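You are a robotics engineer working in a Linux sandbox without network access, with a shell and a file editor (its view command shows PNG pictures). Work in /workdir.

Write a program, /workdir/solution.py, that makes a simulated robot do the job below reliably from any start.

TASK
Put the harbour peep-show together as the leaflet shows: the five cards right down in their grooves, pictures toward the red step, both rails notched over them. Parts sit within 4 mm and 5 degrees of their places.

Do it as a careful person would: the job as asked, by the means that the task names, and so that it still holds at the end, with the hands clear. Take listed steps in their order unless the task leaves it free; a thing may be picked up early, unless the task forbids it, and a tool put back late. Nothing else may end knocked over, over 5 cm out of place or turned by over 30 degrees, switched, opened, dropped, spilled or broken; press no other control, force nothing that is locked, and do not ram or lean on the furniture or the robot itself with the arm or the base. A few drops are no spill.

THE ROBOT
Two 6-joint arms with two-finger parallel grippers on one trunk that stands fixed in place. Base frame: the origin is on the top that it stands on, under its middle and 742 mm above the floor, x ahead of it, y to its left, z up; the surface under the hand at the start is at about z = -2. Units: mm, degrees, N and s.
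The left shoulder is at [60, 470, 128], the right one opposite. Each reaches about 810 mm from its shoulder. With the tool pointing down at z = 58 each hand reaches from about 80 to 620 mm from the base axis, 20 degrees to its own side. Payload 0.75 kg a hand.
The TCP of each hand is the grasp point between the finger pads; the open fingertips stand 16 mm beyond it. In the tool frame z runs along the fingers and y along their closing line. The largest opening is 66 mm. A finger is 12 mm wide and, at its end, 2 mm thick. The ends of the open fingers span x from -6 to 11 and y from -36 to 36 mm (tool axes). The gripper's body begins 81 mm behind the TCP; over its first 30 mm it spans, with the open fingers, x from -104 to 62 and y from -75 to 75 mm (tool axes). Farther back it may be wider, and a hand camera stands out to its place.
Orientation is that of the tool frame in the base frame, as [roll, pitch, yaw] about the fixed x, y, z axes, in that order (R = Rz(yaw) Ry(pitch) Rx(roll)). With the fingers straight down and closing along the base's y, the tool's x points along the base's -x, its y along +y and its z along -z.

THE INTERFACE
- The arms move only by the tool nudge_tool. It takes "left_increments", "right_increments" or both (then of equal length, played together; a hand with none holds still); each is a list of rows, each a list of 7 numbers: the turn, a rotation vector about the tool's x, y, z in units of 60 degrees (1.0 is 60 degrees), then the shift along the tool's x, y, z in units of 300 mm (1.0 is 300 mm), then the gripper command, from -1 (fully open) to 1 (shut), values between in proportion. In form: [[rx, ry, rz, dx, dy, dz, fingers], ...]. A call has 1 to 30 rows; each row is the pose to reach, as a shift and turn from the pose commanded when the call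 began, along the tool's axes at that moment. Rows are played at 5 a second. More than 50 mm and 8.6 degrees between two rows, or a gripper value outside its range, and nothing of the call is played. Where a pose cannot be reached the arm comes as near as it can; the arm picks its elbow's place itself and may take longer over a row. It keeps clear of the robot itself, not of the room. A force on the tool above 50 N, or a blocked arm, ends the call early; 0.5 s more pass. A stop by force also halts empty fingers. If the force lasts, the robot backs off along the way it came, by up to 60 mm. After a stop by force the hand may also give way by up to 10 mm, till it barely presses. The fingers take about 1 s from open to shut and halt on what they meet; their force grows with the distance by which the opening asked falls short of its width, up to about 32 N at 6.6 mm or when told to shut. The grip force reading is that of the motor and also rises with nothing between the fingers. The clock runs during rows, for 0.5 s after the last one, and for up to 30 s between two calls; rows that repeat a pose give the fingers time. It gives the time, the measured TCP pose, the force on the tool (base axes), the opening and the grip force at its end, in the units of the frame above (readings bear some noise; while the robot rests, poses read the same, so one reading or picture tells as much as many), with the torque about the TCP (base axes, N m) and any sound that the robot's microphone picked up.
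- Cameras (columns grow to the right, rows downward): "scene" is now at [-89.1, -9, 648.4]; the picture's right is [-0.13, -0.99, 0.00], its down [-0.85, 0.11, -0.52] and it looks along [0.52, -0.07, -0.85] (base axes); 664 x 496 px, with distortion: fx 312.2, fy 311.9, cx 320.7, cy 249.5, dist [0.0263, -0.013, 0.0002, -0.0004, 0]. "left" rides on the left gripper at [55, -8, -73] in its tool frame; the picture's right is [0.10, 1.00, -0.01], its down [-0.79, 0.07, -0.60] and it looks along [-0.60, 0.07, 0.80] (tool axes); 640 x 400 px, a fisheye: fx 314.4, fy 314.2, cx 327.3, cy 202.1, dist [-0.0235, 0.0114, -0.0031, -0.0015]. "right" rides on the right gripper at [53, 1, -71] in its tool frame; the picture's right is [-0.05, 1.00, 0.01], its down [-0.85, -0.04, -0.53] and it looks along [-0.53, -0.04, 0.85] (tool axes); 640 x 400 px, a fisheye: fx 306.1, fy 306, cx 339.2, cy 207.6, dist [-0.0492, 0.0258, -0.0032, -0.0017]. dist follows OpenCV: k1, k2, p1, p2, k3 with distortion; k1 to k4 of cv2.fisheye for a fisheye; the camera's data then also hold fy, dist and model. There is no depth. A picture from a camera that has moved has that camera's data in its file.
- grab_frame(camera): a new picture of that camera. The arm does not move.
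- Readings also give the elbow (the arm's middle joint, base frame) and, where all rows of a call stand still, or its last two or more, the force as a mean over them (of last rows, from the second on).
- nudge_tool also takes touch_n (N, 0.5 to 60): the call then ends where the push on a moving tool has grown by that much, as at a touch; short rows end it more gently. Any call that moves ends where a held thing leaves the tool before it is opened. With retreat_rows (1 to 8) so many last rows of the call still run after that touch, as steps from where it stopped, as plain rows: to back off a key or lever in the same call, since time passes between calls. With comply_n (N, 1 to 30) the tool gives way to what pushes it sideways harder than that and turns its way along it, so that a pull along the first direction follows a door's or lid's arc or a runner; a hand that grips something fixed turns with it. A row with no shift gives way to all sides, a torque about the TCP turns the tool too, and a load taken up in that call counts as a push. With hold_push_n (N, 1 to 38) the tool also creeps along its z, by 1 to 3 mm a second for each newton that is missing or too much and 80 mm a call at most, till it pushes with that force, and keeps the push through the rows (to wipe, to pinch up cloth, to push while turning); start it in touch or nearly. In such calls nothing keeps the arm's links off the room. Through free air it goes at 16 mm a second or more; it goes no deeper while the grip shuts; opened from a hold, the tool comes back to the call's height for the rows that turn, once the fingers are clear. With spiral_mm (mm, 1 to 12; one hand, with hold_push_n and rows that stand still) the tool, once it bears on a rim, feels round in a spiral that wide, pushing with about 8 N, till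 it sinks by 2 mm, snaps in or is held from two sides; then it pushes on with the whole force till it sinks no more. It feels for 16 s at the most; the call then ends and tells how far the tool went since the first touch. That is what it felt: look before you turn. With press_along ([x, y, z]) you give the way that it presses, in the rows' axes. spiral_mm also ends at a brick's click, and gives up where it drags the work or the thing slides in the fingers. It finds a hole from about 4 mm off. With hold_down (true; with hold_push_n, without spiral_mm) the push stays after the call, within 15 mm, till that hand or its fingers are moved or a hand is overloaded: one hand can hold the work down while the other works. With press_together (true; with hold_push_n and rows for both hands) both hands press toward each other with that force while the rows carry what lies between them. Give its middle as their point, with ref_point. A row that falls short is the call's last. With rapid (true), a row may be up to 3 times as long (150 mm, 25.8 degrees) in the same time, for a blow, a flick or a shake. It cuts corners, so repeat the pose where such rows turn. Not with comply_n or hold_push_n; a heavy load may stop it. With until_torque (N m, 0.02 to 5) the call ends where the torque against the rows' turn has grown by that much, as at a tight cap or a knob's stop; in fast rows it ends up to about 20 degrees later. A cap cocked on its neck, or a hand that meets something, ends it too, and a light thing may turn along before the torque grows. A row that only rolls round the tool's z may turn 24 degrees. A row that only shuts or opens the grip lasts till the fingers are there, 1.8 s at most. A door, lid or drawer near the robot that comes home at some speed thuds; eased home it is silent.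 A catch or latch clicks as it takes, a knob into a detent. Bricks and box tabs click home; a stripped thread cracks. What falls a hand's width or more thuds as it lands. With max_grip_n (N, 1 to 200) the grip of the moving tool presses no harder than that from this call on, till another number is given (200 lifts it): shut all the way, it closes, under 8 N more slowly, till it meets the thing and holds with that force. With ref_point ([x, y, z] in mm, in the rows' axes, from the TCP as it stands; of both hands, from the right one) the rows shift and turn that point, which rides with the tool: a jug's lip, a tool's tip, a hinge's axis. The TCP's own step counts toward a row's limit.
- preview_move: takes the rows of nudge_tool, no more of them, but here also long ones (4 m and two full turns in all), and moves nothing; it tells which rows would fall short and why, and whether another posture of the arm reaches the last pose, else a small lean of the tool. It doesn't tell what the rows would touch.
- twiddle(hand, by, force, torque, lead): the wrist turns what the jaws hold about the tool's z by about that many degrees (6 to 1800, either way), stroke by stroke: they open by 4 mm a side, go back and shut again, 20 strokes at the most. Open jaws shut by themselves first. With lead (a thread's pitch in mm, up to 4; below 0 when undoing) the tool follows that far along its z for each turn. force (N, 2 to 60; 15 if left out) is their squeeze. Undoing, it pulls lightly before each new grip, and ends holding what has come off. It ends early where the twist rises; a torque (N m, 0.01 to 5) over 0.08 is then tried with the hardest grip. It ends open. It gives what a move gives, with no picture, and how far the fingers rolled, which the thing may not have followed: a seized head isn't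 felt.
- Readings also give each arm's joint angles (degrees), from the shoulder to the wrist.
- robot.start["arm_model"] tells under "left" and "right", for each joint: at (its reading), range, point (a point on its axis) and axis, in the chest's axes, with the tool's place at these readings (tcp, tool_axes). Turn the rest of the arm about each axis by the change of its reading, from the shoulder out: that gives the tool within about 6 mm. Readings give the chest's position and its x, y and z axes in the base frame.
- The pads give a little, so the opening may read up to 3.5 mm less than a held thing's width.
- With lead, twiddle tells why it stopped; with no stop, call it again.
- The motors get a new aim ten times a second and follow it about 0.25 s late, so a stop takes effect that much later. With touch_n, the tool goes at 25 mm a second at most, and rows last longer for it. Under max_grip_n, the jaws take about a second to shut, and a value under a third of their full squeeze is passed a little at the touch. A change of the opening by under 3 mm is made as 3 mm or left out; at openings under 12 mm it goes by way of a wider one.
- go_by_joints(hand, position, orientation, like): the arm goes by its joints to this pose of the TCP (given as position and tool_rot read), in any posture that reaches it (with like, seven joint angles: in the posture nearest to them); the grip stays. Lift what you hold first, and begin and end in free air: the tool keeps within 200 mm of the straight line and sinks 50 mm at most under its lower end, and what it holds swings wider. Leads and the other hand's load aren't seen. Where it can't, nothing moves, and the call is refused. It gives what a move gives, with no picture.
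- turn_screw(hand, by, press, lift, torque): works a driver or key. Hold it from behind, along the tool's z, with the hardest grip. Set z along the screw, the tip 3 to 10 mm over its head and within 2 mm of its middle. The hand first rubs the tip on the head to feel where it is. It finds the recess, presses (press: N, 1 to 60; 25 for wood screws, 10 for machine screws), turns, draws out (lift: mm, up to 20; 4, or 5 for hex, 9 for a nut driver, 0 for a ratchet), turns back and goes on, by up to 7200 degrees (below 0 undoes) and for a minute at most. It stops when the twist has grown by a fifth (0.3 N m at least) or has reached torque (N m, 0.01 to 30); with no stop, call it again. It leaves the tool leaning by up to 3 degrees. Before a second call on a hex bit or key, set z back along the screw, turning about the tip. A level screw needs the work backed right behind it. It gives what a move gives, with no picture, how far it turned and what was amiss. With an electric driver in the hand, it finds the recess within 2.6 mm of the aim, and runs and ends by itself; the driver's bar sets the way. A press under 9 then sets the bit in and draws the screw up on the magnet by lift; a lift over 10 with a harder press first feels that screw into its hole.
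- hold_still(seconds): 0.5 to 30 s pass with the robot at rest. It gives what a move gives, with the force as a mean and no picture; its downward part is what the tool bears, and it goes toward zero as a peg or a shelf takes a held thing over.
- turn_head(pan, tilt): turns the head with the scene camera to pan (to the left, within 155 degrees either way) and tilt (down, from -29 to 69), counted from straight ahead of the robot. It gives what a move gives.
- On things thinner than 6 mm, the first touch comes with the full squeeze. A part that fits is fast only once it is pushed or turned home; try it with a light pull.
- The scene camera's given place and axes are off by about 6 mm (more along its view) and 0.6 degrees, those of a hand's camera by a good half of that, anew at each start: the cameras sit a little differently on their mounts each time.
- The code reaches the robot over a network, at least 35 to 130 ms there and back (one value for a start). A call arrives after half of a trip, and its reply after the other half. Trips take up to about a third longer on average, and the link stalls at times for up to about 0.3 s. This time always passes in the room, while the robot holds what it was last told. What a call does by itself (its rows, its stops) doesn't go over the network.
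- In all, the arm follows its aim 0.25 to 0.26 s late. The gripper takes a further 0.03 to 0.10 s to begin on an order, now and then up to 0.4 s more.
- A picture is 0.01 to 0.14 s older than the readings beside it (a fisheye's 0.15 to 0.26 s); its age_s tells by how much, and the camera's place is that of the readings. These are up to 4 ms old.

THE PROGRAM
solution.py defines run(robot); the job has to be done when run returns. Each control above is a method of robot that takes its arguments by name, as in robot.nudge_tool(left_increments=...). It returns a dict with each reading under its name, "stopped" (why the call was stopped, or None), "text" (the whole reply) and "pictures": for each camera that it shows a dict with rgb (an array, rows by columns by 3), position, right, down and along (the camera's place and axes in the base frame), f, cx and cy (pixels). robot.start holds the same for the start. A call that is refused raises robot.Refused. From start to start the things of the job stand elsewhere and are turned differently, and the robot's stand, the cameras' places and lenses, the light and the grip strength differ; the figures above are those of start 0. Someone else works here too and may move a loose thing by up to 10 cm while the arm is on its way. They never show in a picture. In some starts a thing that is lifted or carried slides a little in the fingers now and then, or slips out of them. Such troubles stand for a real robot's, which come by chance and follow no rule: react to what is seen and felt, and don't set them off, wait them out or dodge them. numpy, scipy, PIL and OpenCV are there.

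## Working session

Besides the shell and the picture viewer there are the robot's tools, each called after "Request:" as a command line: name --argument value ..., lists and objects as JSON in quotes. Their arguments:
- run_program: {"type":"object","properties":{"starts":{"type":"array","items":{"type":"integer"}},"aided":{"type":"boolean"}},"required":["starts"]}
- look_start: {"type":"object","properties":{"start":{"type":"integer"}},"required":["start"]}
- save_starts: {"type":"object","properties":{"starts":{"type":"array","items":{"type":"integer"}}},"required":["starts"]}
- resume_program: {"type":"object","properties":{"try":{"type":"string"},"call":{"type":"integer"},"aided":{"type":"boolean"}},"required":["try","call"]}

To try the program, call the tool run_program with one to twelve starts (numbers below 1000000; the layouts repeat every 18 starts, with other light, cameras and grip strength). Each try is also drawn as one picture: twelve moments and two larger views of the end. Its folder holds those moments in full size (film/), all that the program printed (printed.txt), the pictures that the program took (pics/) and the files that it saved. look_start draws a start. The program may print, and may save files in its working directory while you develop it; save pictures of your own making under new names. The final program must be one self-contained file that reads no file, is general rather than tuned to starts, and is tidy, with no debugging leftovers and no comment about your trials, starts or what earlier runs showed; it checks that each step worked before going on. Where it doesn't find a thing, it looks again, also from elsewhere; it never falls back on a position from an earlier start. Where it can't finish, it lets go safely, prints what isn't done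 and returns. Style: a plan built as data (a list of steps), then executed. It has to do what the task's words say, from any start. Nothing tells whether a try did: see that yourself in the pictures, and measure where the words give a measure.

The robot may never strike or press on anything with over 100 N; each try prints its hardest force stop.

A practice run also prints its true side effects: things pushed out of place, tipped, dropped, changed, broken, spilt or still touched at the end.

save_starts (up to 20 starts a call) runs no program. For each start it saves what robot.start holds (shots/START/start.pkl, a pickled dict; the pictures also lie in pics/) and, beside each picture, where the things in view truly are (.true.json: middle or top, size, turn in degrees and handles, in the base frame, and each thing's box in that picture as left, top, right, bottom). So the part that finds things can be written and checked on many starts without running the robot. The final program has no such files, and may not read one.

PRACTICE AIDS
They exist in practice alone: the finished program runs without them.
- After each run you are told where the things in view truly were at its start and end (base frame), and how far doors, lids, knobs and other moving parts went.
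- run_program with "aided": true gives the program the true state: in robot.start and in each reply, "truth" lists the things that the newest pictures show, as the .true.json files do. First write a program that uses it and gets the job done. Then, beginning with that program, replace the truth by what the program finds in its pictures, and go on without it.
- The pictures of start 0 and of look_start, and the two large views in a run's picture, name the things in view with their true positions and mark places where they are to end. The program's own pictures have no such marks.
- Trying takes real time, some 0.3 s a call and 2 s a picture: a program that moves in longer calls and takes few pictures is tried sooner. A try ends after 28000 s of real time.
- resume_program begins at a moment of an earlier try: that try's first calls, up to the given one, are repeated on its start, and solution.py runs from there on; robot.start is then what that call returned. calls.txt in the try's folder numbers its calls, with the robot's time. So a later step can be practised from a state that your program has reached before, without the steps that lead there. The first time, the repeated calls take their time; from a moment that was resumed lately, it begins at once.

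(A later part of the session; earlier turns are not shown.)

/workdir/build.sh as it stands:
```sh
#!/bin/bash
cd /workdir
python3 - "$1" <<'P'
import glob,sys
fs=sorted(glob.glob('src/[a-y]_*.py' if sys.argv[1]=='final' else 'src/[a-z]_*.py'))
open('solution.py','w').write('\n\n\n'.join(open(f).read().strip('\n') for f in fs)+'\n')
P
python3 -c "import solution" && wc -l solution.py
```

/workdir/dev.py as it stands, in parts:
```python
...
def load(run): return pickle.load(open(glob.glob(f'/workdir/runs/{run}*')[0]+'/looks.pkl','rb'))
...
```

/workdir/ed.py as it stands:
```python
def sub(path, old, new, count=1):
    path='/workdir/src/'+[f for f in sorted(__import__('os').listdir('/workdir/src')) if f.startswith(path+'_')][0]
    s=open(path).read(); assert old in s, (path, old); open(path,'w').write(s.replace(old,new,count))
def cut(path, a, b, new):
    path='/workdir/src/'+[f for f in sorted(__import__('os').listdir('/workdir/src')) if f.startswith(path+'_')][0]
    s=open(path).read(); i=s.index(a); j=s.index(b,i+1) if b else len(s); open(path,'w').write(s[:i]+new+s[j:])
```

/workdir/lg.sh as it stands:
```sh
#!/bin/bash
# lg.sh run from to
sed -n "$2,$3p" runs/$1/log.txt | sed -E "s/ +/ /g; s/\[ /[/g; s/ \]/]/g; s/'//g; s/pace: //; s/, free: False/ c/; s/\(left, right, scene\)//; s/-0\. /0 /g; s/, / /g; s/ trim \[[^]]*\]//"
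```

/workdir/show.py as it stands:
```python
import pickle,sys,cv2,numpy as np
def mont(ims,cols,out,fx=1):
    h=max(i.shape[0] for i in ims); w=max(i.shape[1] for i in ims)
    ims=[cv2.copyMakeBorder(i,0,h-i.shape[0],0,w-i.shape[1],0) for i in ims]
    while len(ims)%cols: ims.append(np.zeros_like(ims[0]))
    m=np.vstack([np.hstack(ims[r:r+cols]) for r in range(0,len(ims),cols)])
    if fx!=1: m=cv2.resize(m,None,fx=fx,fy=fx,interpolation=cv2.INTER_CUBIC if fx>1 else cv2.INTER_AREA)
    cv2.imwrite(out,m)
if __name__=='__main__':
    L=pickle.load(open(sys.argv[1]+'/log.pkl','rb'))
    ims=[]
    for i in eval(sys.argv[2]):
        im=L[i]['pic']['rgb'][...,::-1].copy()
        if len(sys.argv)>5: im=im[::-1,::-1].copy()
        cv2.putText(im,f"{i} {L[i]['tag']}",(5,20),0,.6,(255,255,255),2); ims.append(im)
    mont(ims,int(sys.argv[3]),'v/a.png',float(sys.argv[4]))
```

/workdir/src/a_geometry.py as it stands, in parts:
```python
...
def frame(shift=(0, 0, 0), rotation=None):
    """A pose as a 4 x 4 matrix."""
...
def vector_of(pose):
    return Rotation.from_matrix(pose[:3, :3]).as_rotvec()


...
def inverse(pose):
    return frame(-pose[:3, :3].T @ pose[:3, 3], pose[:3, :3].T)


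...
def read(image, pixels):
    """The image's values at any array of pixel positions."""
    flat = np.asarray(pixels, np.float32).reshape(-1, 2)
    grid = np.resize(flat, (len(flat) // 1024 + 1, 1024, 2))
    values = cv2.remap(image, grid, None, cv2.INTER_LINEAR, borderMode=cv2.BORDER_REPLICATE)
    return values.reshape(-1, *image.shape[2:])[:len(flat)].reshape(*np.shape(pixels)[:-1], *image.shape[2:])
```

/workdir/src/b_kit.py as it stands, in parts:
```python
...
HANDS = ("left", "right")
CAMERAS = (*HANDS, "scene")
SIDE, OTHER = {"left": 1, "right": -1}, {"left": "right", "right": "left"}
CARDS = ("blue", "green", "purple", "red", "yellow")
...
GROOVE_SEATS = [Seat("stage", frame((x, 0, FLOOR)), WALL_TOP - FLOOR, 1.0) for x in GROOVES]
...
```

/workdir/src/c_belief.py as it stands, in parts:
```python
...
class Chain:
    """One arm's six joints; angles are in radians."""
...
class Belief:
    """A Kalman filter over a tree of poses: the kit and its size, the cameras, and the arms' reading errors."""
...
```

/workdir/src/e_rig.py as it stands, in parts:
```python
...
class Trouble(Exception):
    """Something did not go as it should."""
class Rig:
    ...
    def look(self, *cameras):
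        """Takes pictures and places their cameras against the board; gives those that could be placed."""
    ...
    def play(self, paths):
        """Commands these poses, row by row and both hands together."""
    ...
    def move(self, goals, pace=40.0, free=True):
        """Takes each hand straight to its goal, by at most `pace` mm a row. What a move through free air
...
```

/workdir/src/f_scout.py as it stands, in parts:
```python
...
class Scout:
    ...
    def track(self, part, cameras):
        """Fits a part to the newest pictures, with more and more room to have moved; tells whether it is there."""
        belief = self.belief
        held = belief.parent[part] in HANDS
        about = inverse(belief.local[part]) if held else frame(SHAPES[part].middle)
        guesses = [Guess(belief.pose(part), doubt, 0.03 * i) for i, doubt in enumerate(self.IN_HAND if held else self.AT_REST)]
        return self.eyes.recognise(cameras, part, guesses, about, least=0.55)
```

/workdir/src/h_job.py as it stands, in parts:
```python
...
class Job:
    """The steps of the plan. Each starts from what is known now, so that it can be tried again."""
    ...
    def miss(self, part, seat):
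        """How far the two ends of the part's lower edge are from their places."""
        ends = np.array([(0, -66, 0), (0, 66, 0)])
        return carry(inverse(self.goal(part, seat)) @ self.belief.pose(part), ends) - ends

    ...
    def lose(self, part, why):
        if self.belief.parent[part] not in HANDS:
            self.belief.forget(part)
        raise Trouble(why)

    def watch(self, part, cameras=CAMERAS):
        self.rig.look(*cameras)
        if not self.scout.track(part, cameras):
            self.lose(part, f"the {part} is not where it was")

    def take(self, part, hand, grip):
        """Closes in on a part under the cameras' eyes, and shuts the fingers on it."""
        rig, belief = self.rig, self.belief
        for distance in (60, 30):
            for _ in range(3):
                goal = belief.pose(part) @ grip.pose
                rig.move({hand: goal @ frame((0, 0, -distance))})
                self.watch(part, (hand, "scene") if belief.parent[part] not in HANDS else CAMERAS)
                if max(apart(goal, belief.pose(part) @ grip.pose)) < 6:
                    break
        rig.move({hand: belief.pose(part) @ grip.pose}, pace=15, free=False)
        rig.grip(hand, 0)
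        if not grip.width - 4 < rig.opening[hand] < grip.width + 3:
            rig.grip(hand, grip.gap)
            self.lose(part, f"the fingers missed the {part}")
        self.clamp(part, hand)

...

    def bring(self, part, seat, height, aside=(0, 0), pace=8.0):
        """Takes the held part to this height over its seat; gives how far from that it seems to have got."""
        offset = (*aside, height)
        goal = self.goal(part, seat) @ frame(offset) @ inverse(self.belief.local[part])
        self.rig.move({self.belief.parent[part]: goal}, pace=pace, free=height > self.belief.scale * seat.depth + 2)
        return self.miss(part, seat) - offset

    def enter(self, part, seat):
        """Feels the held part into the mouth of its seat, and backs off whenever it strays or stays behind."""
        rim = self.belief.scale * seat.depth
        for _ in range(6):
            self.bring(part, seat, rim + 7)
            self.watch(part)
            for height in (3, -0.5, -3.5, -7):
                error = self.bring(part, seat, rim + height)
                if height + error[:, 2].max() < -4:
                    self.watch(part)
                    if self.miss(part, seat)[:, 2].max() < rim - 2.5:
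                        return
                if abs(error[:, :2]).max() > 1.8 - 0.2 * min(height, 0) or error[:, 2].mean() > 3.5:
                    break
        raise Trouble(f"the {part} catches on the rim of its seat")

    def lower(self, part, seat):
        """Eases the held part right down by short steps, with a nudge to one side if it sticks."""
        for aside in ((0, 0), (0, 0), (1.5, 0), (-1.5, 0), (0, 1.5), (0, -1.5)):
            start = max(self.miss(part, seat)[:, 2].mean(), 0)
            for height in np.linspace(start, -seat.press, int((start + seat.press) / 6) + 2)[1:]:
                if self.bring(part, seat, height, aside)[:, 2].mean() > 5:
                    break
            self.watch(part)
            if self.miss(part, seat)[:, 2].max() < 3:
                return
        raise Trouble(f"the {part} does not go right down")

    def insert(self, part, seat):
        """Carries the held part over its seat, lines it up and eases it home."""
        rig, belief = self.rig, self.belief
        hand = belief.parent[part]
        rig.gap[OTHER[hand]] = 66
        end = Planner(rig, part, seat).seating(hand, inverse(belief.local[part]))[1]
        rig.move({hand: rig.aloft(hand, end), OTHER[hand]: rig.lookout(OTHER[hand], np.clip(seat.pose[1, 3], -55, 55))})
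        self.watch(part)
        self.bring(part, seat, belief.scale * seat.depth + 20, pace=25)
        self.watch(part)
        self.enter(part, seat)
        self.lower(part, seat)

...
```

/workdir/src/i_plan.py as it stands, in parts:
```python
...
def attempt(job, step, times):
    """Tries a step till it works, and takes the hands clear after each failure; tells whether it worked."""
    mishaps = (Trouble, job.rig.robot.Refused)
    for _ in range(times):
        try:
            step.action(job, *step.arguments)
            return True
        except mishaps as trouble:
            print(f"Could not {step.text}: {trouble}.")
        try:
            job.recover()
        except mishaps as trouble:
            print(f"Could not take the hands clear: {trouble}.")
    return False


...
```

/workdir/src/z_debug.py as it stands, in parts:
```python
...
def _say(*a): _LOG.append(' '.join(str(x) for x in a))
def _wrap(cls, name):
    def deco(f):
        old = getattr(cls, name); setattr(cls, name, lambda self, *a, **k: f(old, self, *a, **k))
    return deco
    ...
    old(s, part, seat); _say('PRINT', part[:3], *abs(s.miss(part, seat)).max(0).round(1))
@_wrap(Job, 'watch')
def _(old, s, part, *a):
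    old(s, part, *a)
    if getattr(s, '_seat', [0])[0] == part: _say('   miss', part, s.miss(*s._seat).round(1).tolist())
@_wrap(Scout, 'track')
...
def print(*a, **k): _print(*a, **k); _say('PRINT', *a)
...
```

View /workdir/v/a.png

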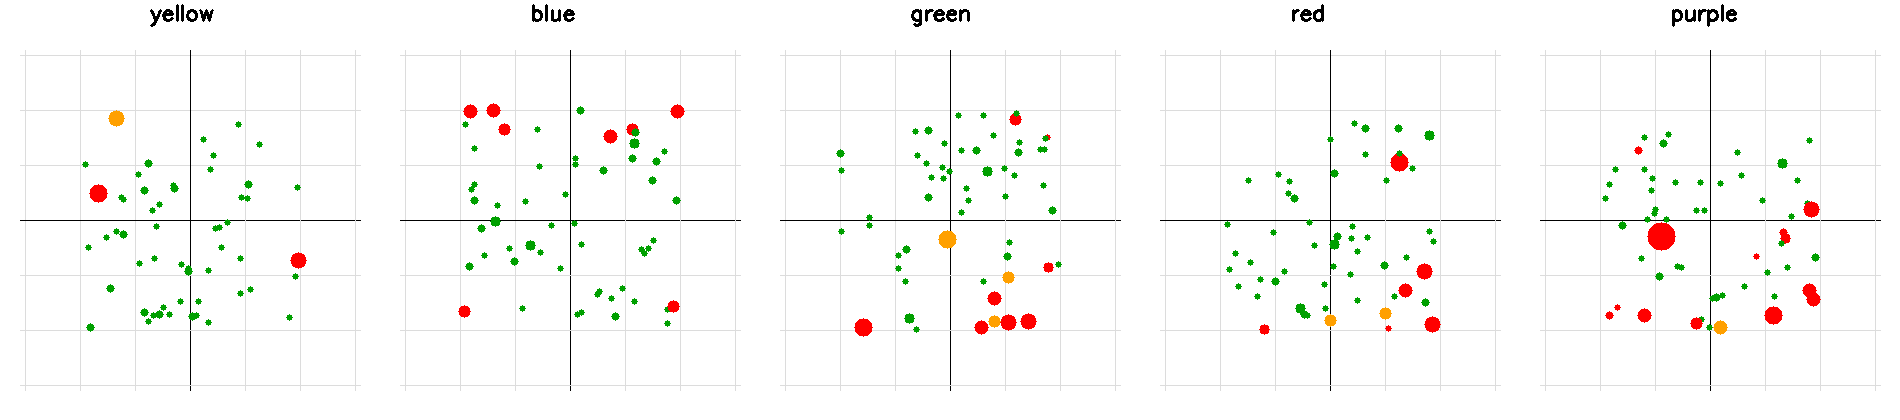

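```bash
cd /workdir && python - <<'EOF'
from dev import *
D=load('021_start5')
for k,L in enumerate(D['looks']):
    T=L['belief']['local'].get('stage')
    if T is not None and k>104 and k<135: print(k,T[:3,3].round(1),np.degrees(vector_of(T)).round(1),end=' | ')
EOF
n=$(grep -n "LOOK 112 " runs/021_start5/log.txt | cut -d: -f1); echo; ./lg.sh 021_start5 $n $((n+92)) | grep -v " al " | cut -c1-130
```

```text
105 [-0.3 -0.5 -0.2] [ 0.1 -0.  -0.1] | 106 [-0.3 -0.5 -0.2] [ 0.1 -0.  -0.1] | 107 [-0.4 -0.4 -0.2] [ 0.1 -0.   0. ] | 108 [-0.4 -0.4 -0.2] [ 0.1 -0.   0. ] | 109 [-0.3 -0.4 -0.2] [ 0.1 -0.   0.1] | 110 [-0.3 -0.4 -0.2] [ 0.1 -0.   0.1] | 111 [-0.3 -0.4 -0.2] [ 0.1 -0.   0.1] | 112 [-0.3 -0.4 -0.2] [ 0.1 -0.   0.1] | 113 [-0.3 -0.5 -0.2] [ 0.1 -0.   0.1] | 114 [-0.3 -0.5 -0.2] [ 0.1 -0.   0.1] | 115 [-1.3 -0.6 -0.2] [ 0.1 -0.   0.2] | 116 [-1.3 -0.6 -0.2] [ 0.1 -0.   0.2] | 117 [-3.2  0.3 -0.2] [ 0.1 -0.   1.1] | 118 [-3.2  0.3 -0.2] [ 0.1 -0.   1.1] | 119 [-5.6  1.2 -0.2] [ 0.1 -0.   1.3] | 120 [-5.6  1.2 -0.2] [ 0.1 -0.   1.3] | 121 [-7.   1.4 -0.2] [ 0.1 -0.   1.3] | 122 [-8.3  1.1 -0.2] [ 0.1 -0.   1.1] | 123 [-8.6  0.7 -0.2] [ 0.1 -0.   1.1] | 124 [-8.7  0.3 -0.2] [ 0.1 -0.   1.1] | 125 [-8.8  0.2 -0.2] [ 0.1 -0.   1. ] | 126 [-8.8  0.2 -0.2] [ 0.1 -0.   1.1] | 127 [-8.8  0.1 -0.2] [ 0.1 -0.   1.1] | 128 [-8.8  0.1 -0.2] [ 0.1 -0.   1.1] | 129 [-8.5 -0.4 -0.2] [ 0.1 -0.   0.9] | 130 [-8.6 -0.6 -0.2] [ 0.1 -0.   1. ] | 131 [-8.6 -0.6 -0.2] [ 0.1 -0.   1. ] | 132 [-8.8 -0.4 -0.2] [ 0.1 -0.   1.1] | 133 [-8.9 -0.3 -0.2] [ 0.1 -0.   1.2] | 134 [-8.5 -0.7 -0.2] [ 0.1 -0.   0.8] | 
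 LOOK 112  | r:r 0.99 0.0 | l:s 0.87 0.9 | r:s 0.82 0.1 | s:s 0.86 0.1
 miss purple [[-1.4 -1.2 43.4] [-1.5 -1.2 43.5]]
 mv t547 l [181. -34. 152.] err [-0.3 -1.4 0.5] [0.1 0. -0.] F [0.8 -1.2 3.0] o 2.2 {8.0 free: np.True_}
 mv t548 l [181. -34. 149.] err [0.6 0 -0.5] [-0.2 0.1 -0.1] F [2.6 -6.5 1.7] o 2.2 {8.0 free: np.False_}
 mv t549 l [181. -34. 146.] err [-0.1 -0.1 1.3] [-0.2 0. -0.] F [-0.6 -0.4 5.2] o 2.2 {8.0 free: np.False_}
 mv t551 l [181. -34. 142.] err [-0.2 0.9 1.4] [-0.1 0. -0.] F [0.9 0.1 4.5] o 2.2 {8.0 free: np.False_}
 LOOK 113 (right,) | r:r 0.99 0.0 | r:s 0.84 0.1
 mv t553 l [181. -34. 169.] err [0.7 0.2 -4.8] [0.2 -0.1 0.1] F [0.7 -0.5 -6.1] o 2.2 {8.0 free: np.True_}
 mv t555 l [185. -32. 156.] err [-0.8 -0.2 -0.3] [0.4 0.3 -0.1] F [1.9 -8.3 -0.2] o 2.2 {8.0 free: np.True_}
 LOOK 114  | r:r 0.99 0.0 | l:s 0.09 0.0 | r:s 0.47 0.0 | s:s 0.80 1.2
 mv t557 l [184. -32. 152.] err [-0.5 0.4 -1.4] [0.1 0.2 -0.2] F [2.5 -10.5 -1.2] o 2.2 {8.0 free: np.True_}
 mv t558 l [184. -32. 149.] err [0.5 0.1 0.2] [0 -0.1 0.1] F [0.7 -1.4 3.0] o 2.2 {8.0 free: np.False_}
 mv t560 l [184. -32. 146.] err [0.4 -0.2 3.] [-0.1 -0.2 0.2] F [0.1 -0.8 4.0] o 2.2 {8.0 free: np.False_}
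 mv t561 l [184. -32. 142.] err [0.7 -1.3 4.4] [-0.6 -0.2 0.3] F [1.3 -4.1 7.0] o 2.2 {8.0 free: np.False_}
 LOOK 115 (right,) | r:r 0.99 0.0 | r:s 0.49 0.0
 mv t563 l [184. -32. 169.] err [-1.4 0 5.3] [-1. 0.1 -0.] F [-0.7 0.6 -4.5] o 2.2 {8.0 free: np.True_}
 mv t565 l [184. -34. 156.] err [1.1 -0.3 0.8] [-0.1 -0.3 -0.] F [0.0 -1.1 2.7] o 2.2 {8.0 free: np.True_}
 LOOK 116  | r:r 0.99 0.0 | l:s 0.31 0.0 | r:s 0.50 2.0 | s:s 0.78 0.8
 miss purple [[6.0 0.0 40.3] [9.2 -0.0 42.7]]
 mv t568 l [182. -34. 152.] err [0.4 -0.4 1.5] [0.1 -0.1 0.1] F [2.3 -7.8 2.9] o 2.2 {8.0 free: np.True_}
 mv t570 l [182. -34. 149.] err [-0.3 0.4 3.3] [-0.4 0 0.1] F [1.7 -6.9 5.3] o 2.2 {8.0 free: np.False_}
 mv t571 l [182. -34. 146.] err [-1.3 -0.4 3.] [-0.6 0.1 0.1] F [-0.4 0.3 5.7] o 2.2 {8.0 free: np.False_}
 mv t572 l [182. -34. 142.] err [-1. -0.4 3.7] [-0.8 0.2 -0.1] F [-1.9 0.1 7.4] o 2.2 {8.0 free: np.False_}
 LOOK 117 (right,) | r:r 0.99 0.0 | r:s 0.59 2.4
 mv t574 l [182. -34. 169.] err [0.2 0 -1.2] [-0.1 0.2 0.2] F [-2.7 6.8 -2.9] o 2.2 {8.0 free: np.True_}
 mv t576 l [181. -33. 156.] err [-0.2 0.5 1.1] [0.2 0.1 -0.2] F [0.6 -2.2 4.1] o 2.2 {8.0 free: np.True_}
 LOOK 118  | r:r 0.96 0.0 | l:s 0.33 0.0 | r:s 0.57 2.7 | s:s 0.83 0.2
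 miss purple [[4.9 -2.1 41.9] [5.4 -2.1 41.4]]
 mv t578 l [179. -32. 152.] err [0.4 -0.1 -0.5] [-0.1 -0.1 -0.] F [0.4 -2.8 4.4] o 2.2 {8.0 free: np.True_}
 mv t580 l [179. -32. 149.] err [0. 0 -0.4] [-0.1 -0.1 0.] F [0.8 -3.2 4.3] o 2.2 {8.0 free: np.False_}
 mv t581 l [179. -32. 146.] err [-0.3 0.1 0.7] [-0.3 0. 0.1] F [-1.0 -2.3 5.7] o 2.2 {8.0 free: np.False_}
 mv t582 l [179. -32. 142.] err [-0.5 -0.1 1.4] [-0.4 0.1 0.2] F [0.4 -1.3 4.7] o 2.2 {8.0 free: np.False_}
 LOOK 119 (right,) | r:r 1.00 0.0 | r:s 0.66 1.2
 mv t584 l [179. -32. 169.] err [0.7 0.5 -2.2] [-0.1 0.1 0.5] F [0.0 -0.5 -3.8] o 2.2 {8.0 free: np.True_}
 mv t586 l [178. -32. 156.] err [0.1 -0.3 1.4] [0. 0.1 -0.1] F [0.2 -1.4 3.0] o 2.2 {8.0 free: np.True_}
 LOOK 120  | r:r 0.97 0.0 | l:s 0.50 0.0 | r:s 0.69 1.3 | s:s 0.83 0.2
 miss purple [[2.7 -1.4 42.3] [2.1 -1.4 41.1]]
 mv t588 l [176. -32. 152.] err [-0.9 -0.4 -1.] [-0.1 0.2 -0.1] F [0.0 1.5 0.8] o 2.2 {8.0 free: np.True_}
 mv t590 l [176. -32. 149.] err [0.2 0.4 -1.] [0 0 -0.1] F [0.1 -2.1 3.2] o 2.2 {8.0 free: np.False_}
 mv t591 l [176. -32. 146.] err [0.2 0.4 0.2] [0 0. 0.] F [-0.2 -0.5 2.4] o 2.2 {8.0 free: np.False_}
 mv t592 l [176. -32. 142.] err [-0.3 0.6 -0.2] [-0.1 -0.1 -0.] F [1.4 -1.6 1.9] o 2.2 {8.0 free: np.False_}
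 LOOK 121  | r:r 0.99 0.0 | l:s 0.60 2.5 | r:s 0.67 0.3 | s:s 0.81 0.3
 miss purple [[-0.7 0.9 26.2] [0.6 0.9 26.5]]
 mv t595 l [175. -31. 137.] err [-0.1 -0.1 0.7] [-0.1 0.1 -0.3] F [0.7 -1.4 2.3] o 2.2 {8.0 free: np.False_}
 mv t596 l [175. -31. 131.] err [-0.6 0.2 0.8] [-0.2 0.1 -0.3] F [1.3 -0.9 3.6] o 2.2 {8.0 free: np.False_}
 mv t598 l [175. -31. 126.] err [-0.7 0 -0.1] [-0.2 0.1 -0.2] F [0.3 -1.3 2.8] o 2.2 {8.0 free: np.False_}
 mv t599 l [175. -31. 120.] err [0.5 0.2 1.6] [0 -0.2 -0.3] F [0.1 1.9 3.2] o 2.2 {8.0 free: np.False_}
 mv t600 l [175. -31. 115.] err [-0.1 -0.7 6.9] [-0.4 -0.1 -0.] F [-0.8 2.4 9.2] o 2.2 {8.0 free: np.False_}
 LOOK 122  | r:r 1.00 0.0 | l:s 0.83 2.0 | r:s 0.69 0.5 | s:s 0.76 0.1
 miss purple [[-0.6 0.0 4.8] [0.5 -0.0 4.8]]
 mv t603 l [175. -32. 115.] err [0.1 -0.7 5.6] [-0.5 0 -0.2] F [0.6 -0.1 16.0] o 2.2 {8.0 free: np.False_}
 LOOK 123  | r:r 1.00 0.0 | l:s 0.88 0.9 | r:s 0.69 0.3 | s:s 0.77 0.1
 miss purple [[-0.8 -0.6 5.3] [0.5 -0.6 4.6]]
 mv t605 l [177. -32. 115.] err [1.2 0 5.7] [-0.4 -0.1 -0.2] F [0.5 0.0 10.8] o 2.2 {8.0 free: np.False_}
 LOOK 124  | r:r 1.00 0.0 | l:s 0.74 0.5 | r:s 0.69 0.4 | s:s 0.77 0.2
 miss purple [[-1.8 1.2 6.2] [-0.2 1.2 8.9]]
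 mv t608 l [174. -32. 116.] err [-1.2 -0.7 4.5] [-0.8 -0.1 -0.3] F [2.2 -8.4 3.3] o 2.2 {8.0 free: np.False_}
 mv t610 l [174. -32. 112.] err [-0.6 -0.8 8.6] [-0.9 -0.3 -0.3] F [-1.0 -0.4 12.9] o 2.2 {8.0 free: np.False_}
 LOOK 125  | r:r 1.00 0.0 | l:s 0.81 0.9 | r:s 0.68 0.4 | s:s 0.79 0.3
 miss purple [[-0.4 -1.2 6.9] [2.4 -1.3 5.1]]
 mv t613 l [175. -31. 117.] err [0 -0.5 3.9] [-0.6 -0.1 -0.2] F [-1.8 6.5 0.9] o 2.2 {8.0 free: np.False_}
 mv t614 l [175. -31. 113.] err [1.5 -0.8 7.] [-0.9 -0.3 -0.] F [1.9 -2.2 13.8] o 2.2 {8.0 free: np.False_}
 LOOK 126  | r:r 1.00 0.0 | l:s 0.86 0.7 | r:s 0.68 0.3 | s:s 0.77 0.3
 miss purple [[-1.5 1.5 6.5] [-0.8 1.5 9.1]]
```

```bash
cd /workdir && cat > e3.py <<'EOF'
import glob,re,ast,pickle,sys
from dev import *
rows=[]
for d in sorted(sum([glob.glob(f'runs/{r}_*') for r in sys.argv[1].split()],[])):
    try: L=open(d+'/log.txt').read().split('\n'); D=load(d[5:])
    except Exception: continue
    ch={h:Chain(D['start'],h) for h in HANDS}
    part=None
    for i,l in enumerate(L):
        if l.startswith('INSERT'):
            part=l[7:]; cur=dict(d=d[5:],part=part,inn=[],miss=[],bad=False)
            if part in CARDS: rows.append(cur)
        if 'Could not' in l and part: cur['bad']=True
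        if l.startswith(' LOOK'): k=int(l.split()[1])
        if l.startswith('   miss') and part in CARDS and len(cur['inn'])<6:
            m=np.array(ast.literal_eval(l[l.index('[['):]))
            b=Belief(ch); vars(b).update(D['looks'][k]['belief'])
            J=Job.__new__(Job); J.belief=b
            m0=J.miss(part,GROOVE_SEATS[['yellow','green','red','blue','purple'].index(part)])
            cur['inn'].append((m-m0).mean(0)); cur['miss'].append(m.mean(0))
pickle.dump(rows,open('/tmp/rows.pkl','wb'))
for p in CARDS:
    R=[r for r in rows if r['part']==p and len(r['inn'])==6 and r['miss'][3][2]<32 and r['miss'][4][2]<5]
    I=np.array([r['inn'] for r in R]); M=np.array([r['miss'] for r in R])
    print(p,len(R))
    for a in range(2): print('  ','xy'[a],'inn mean',I[:,:,a].mean(0).round(1),'sd',I[:,:,a].std(0).round(1),'miss',M[:,3:,a].mean(0).round(1),M[:,3:,a].std(0).round(1))
for r in rows:
    if r['bad']: print(r['d'],r['part'],np.round(r['inn'],1).tolist())
EOF
python e3.py "013 017 018 019"
```

```text
blue 40
   x inn mean [ 0.8  0.4  0.1 -0.1 -0.4 -0.3] sd [0.9 0.4 0.2 0.4 0.8 0.5] miss [ 0.1  0.2 -0.1] [0.3 0.4 0.4]
   y inn mean [-0.1 -0.1  0.3  0.2 -0.1  0.1] sd [0.7 0.6 0.4 0.5 0.8 0.6] miss [0.2 0.2 0.2] [0.5 0.7 0.5]
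green 41
   x inn mean [-0.4 -0.  -0.   0.1 -0.3 -0.3] sd [1.7 0.4 0.2 0.5 0.8 0.5] miss [0.  0.3 0.1] [0.4 0.5 0.3]
   y inn mean [-0.1  0.2  0.   0.   0.2  0. ] sd [1.6 0.6 0.5 0.4 0.6 0.4] miss [ 0.1 -0.2 -0.2] [0.5 0.5 0.4]
purple 39
   x inn mean [ 0.1  0.2  0.   0.1 -0.6 -0.2] sd [0.8 0.3 0.2 0.6 0.6 0.5] miss [ 0.2  0.2 -0. ] [0.4 0.4 0.5]
   y inn mean [-0.5  0.2  0.1 -0.1 -0.2  0.3] sd [0.6 0.6 0.5 0.5 0.6 0.6] miss [-0.  -0.6 -0.3] [0.5 0.8 0.5]
red 39
   x inn mean [-0.3  0.   0.1  0.  -0.5 -0.5] sd [0.7 0.3 0.2 0.5 1.3 0.6] miss [ 0.2  0.2 -0.1] [0.4 0.6 0.4]
   y inn mean [-0.3  0.2  0.1 -0.   0.1  0.4] sd [1.3 0.6 0.4 0.5 0.6 0.5] miss [-0.2 -0.3  0. ] [0.6 0.6 0.5]
yellow 44
   x inn mean [ 0.5  0.2  0.   0.2 -0.6 -0.4] sd [0.8 0.3 0.2 0.4 1.2 1.1] miss [ 0.2  0.1 -0.2] [0.4 1.1 0.8]
   y inn mean [ 0.9  0.1  0.1 -0.1  0.2 -0.3] sd [1.2 0.6 0.3 0.5 1.1 1.1] miss [-0.2  0.5  0.2] [0.6 1.2 0.9]
017_start61 red [[0.5, 0.5, 0.8], [-0.2, 0.1, -0.5], [-0.0, 0.8, 0.6], [0.0, -0.1, -0.9]]
017_start63 purple [[2.0, -1.7, 1.2], [0.1, -0.3, 0.2], [-0.1, 0.4, -0.1], [-0.1, -0.1, 0.1], [-0.1, -0.2, 0.6], [0.2, -0.4, -0.4]]
019_start0 green [[-0.3, -0.9, -0.2], [-0.2, 0.8, -0.4], [0.0, 0.4, 0.6]]
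019_start1 purple [[-0.4, -1.7, 1.3], [0.2, -0.1, 0.0], [0.1, 0.8, -0.1], [0.1, -0.6, -0.2], [0.1, 0.3, -0.3], [-1.1, 0.2, 0.2]]
019_start2 red [[-0.6, -0.0, 0.5], [-0.5, 0.2, -0.0], [-0.2, -0.1, 0.1], [0.4, 0.8, -0.4], [1.9, -0.1, -0.4], [-0.5, 0.3, -1.5]]
019_start3 red [[-1.1, -0.6, -0.8], [0.5, 1.0, -0.6], [-0.0, 0.7, -0.3]]
019_start3 red [[-0.2, -6.7, -0.1], [0.2, 0.2, -0.3], [0.1, 0.1, -0.1], [-0.9, 0.9, -0.2], [0.2, -0.5, -0.9], [-1.1, 0.6, 0.6]]
019_start4 purple [[-0.8, -0.5, 0.9], [-0.2, -0.4, 0.2], [-0.1, 0.2, -0.3], [0.1, 0.1, -0.2], [-0.4, -0.6, 0.0], [-0.2, -0.2, 0.4]]
019_start5 red [[0.0, -0.3, 1.3], [0.4, 0.9, 0.2], [0.1, -0.3, -0.1], [0.5, -0.3, 0.3], [-0.9, 0.0, -0.1], [-0.9, 0.3, -0.0]]
019_start6 green [[-0.4, -0.5, 1.6], [-0.0, -0.0, -0.6], [0.0, -0.4, 0.1], [-0.1, 0.3, 0.0], [-0.0, -0.3, -0.1]]
019_start6 red [[0.1, -2.7, -1.9], [0.2, 0.7, -0.7], [0.4, -0.6, -0.1], [0.3, -0.2, 0.0], [-0.1, -0.0, 0.3], [0.2, 0.7, -0.9]]
019_start7 red [[0.2, -0.3, 0.7], [-0.3, -0.5, 0.6], [0.1, 0.4, -0.7]]
019_start7 red [[0.2, -1.5, 0.7], [-0.1, 0.4, 0.2], [0.6, 0.2, 0.0], [-0.3, -0.3, 0.2], [-0.2, 0.4, -0.5], [-0.6, 0.3, -0.3]]
```

```bash
cd /workdir && python - <<'EOF'
from ed import *
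cut('h', '    def enter(self', '    def insert(self', '''    def enter(self, part, seat):
        """Feels the held part into the mouth of its seat, and backs off whenever it strays, stays behind or bows."""
        rim = self.belief.scale * seat.depth
        for _ in range(6):
            self.bring(part, seat, rim + 7)
            self.watch(part)
            for height in (3, -0.5, -3.5, -5.3, -7):
                error = self.bring(part, seat, rim + height)
                if height + error[:, 2].max() < -4:
                    if not self.sees(part):
                        break
                    if self.miss(part, seat)[:, 2].max() < rim - 2.5:
                        return
                if abs(error[:, :2]).max() > 1.8 - 0.2 * min(height, 0) or error[:, 2].mean() > 3.5:
                    break
        raise Trouble(f"the {part} catches on the rim of its seat")

    def lower(self, part, seat):
        """Eases the held part right down by short steps, with a nudge to one side if it sticks."""
        for aside in ((0, 0), (0, 0), (1.5, 0), (-1.5, 0), (0, 1.5), (0, -1.5)):
            start, lag = max(self.miss(part, seat)[:, 2].mean(), 0), 0.0
            for height in np.linspace(start, -seat.press, int((start + seat.press) / 6) + 2)[1:]:
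                lag = self.bring(part, seat, height - min(lag, 0), aside)[:, 2].mean()
                if lag > 5:
                    break
            self.watch(part)
            if self.miss(part, seat)[:, 2].max() < 3:
                return
        raise Trouble(f"the {part} does not go right down")

''')
cut('h', '    def bring(self', '    def enter(self', '''    def bring(self, part, seat, height, aside=(0, 0), pace=8.0):
        """Takes the held part to this height over its seat; gives how far from that it seems to have got.
        A card keeps to its own arm's half of the groove's play."""
        hand = self.belief.parent[part]
        offset = np.add((*aside, height), (0, 0.5 * SIDE[hand] * (part in CARDS), 0))
        goal = self.goal(part, seat) @ frame(offset) @ inverse(self.belief.local[part])
        self.rig.move({hand: goal}, pace=pace, free=height > self.belief.scale * seat.depth + 2)
        return self.miss(part, seat) - offset

''')
cut('h', '    def watch(self', '    def take(self', '''    def sees(self, part, cameras=CAMERAS):
        self.rig.look(*cameras)
        return self.scout.track(part, cameras)

    def watch(self, part, cameras=CAMERAS):
        if not self.sees(part, cameras):
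            self.lose(part, f"the {part} is not where it was")

''')
EOF
./build.sh && sed -n 20,42p src/h_job.py && cat f8.py
```

```text
1563 solution.py
    def seated(self, part, seat):
        at_rest = self.belief.knows(part) and self.belief.parent[part] not in HANDS
        return at_rest and (abs(self.miss(part, seat)) < (4, 4, 3)).all()

    def lose(self, part, why):
        if self.belief.parent[part] not in HANDS:
            self.belief.forget(part)
        raise Trouble(why)

    def sees(self, part, cameras=CAMERAS):
        self.rig.look(*cameras)
        return self.scout.track(part, cameras)

    def watch(self, part, cameras=CAMERAS):
        if not self.sees(part, cameras):
            self.lose(part, f"the {part} is not where it was")

    def take(self, part, hand, grip):
        """Closes in on a part under the cameras' eyes, and shuts the fingers on it."""
        rig, belief = self.rig, self.belief
        for distance in (60, 30):
            for _ in range(3):
                goal = belief.pose(part) @ grip.pose
import re,glob,sys,numpy as np
num=lambda s:[float(x) for x in re.findall(r'-?\d+\.?\d*',s)]
for f in sorted(glob.glob(f'runs/{sys.argv[1]}*/log.txt')):
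    part=None; seq=[]
    def flush():
        if part and 'rail' not in part and seq and max(s[3][2] for s in seq[:3])>float(sys.argv[2]):
            print(f[9:-8],part[:3],seq[0][0],' | '.join(f"e{s[1]} r{s[2]} F{s[3]}".replace(',','') for s in seq[:3]))
    for l in open(f):
        if l.startswith('INSERT'): flush(); part=l[7:].strip(); seq=[]; done=False
        elif part and 'np.False_' in l and not done:
            g=re.findall(r'\[([^]]*)\]',l); seq.append((l.split()[2],num(g[1]),num(g[2]),num(g[3])))
        elif 'LOOK' in l and seq: done=True
    flush()
```

```bash
cd /workdir && python - <<'EOF'
from ed import *
sub('h', '''            for height in (3, -0.5, -3.5, -5.3, -7):
                error = self.bring(part, seat, rim + height)
                if height + error[:, 2].max() < -4:
                    if not self.sees(part):
                        break
                    if self.miss(part, seat)[:, 2].max() < rim - 2.5:
                        return
''', '''            for height in (3, -0.5, -3.5, -6, -8):
                error = self.bring(part, seat, rim + height)
                if height < -5:
                    if not self.sees(part):
                        break
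                    if self.miss(part, seat)[:, 2].max() < rim - 4.3:
                        return
''')
sub('z', "@_wrap(Job, 'watch')\ndef _(old, s, part, *a):\n    old(s, part, *a)\n    if getattr(s, '_seat', [0])[0] == part: _say('   miss', part, s.miss(*s._seat).round(1).tolist())",
 "@_wrap(Job, 'sees')\ndef _(old, s, part, *a):\n    r = old(s, part, *a)\n    if not r: print('(unseen)', part, len(_LOOKS) - 1)\n    elif getattr(s, '_seat', [0])[0] == part: _say('   miss', part, s.miss(*s._seat).round(1).tolist())\n    return r")
EOF
cat > e4.py <<'EOF'
# per insertion: number of entry attempts and peak push
import re,glob,sys,numpy as np
num=lambda s:[float(x) for x in re.findall(r'-?\d+\.?\d*',s)]
for run in sys.argv[1].split():
  A=[]
  for f in sorted(glob.glob(f'runs/{run}_*/log.txt')):
    cur=None
    for l in open(f):
        if l.startswith('INSERT'): cur=dict(f=f[5:-8],part=l[7:].strip(),F=[],n=0,Z=[]); A.append(cur)
        elif cur and "'pace': 8.0" in l:
            g=re.findall(r'\[([^]]*)\]',l); cur['F'].append(num(g[3])[2]); cur['Z'].append(num(g[0])[2]); cur['n']+='True' in l
  for kind in (False,True):
    B=[a for a in A if ('rail' in a['part'])==kind and a['F']]
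    top=np.array([max(f for f,z in zip(a['F'],a['Z']) if z>a['Z'][0]-17) for a in B]); al=np.array([max(a['F']) for a in B])
    print(run,'rails' if kind else 'cards',len(B),'attempts',np.bincount([a['n']//2 for a in B])[1:],'mouth>5',(top>5).sum(),'max',top.max(),'peak pct',np.percentile(al,[50,90,100]).round(1))
EOF
./build.sh && python e4.py "013 017 018 019"
```

```text
1565 solution.py
013 cards 60 attempts [50  8  1  0  1] mouth>5 1 max 8.4 peak pct [ 4.3 10.1 13.8]
013 rails 24 attempts [22  2] mouth>5 0 max 4.8 peak pct [12.7 14.5 17.7]
017 cards 61 attempts [57  4] mouth>5 1 max 5.4 peak pct [ 3.9  9.  13.4]
017 rails 22 attempts [20  2] mouth>5 0 max 3.4 peak pct [12.2 15.5 16.2]
018 cards 60 attempts [57  2  1] mouth>5 1 max 8.4 peak pct [ 4.  10.2 13.9]
018 rails 24 attempts [22  2] mouth>5 0 max 3.5 peak pct [10.6 14.4 15.3]
019 cards 50 attempts [44  5  1] mouth>5 3 max 11.3 peak pct [ 4.4 10.  13.3]
019 rails 12 attempts [12] mouth>5 0 max 3.6 peak pct [ 9.  14.1 16.2]
```

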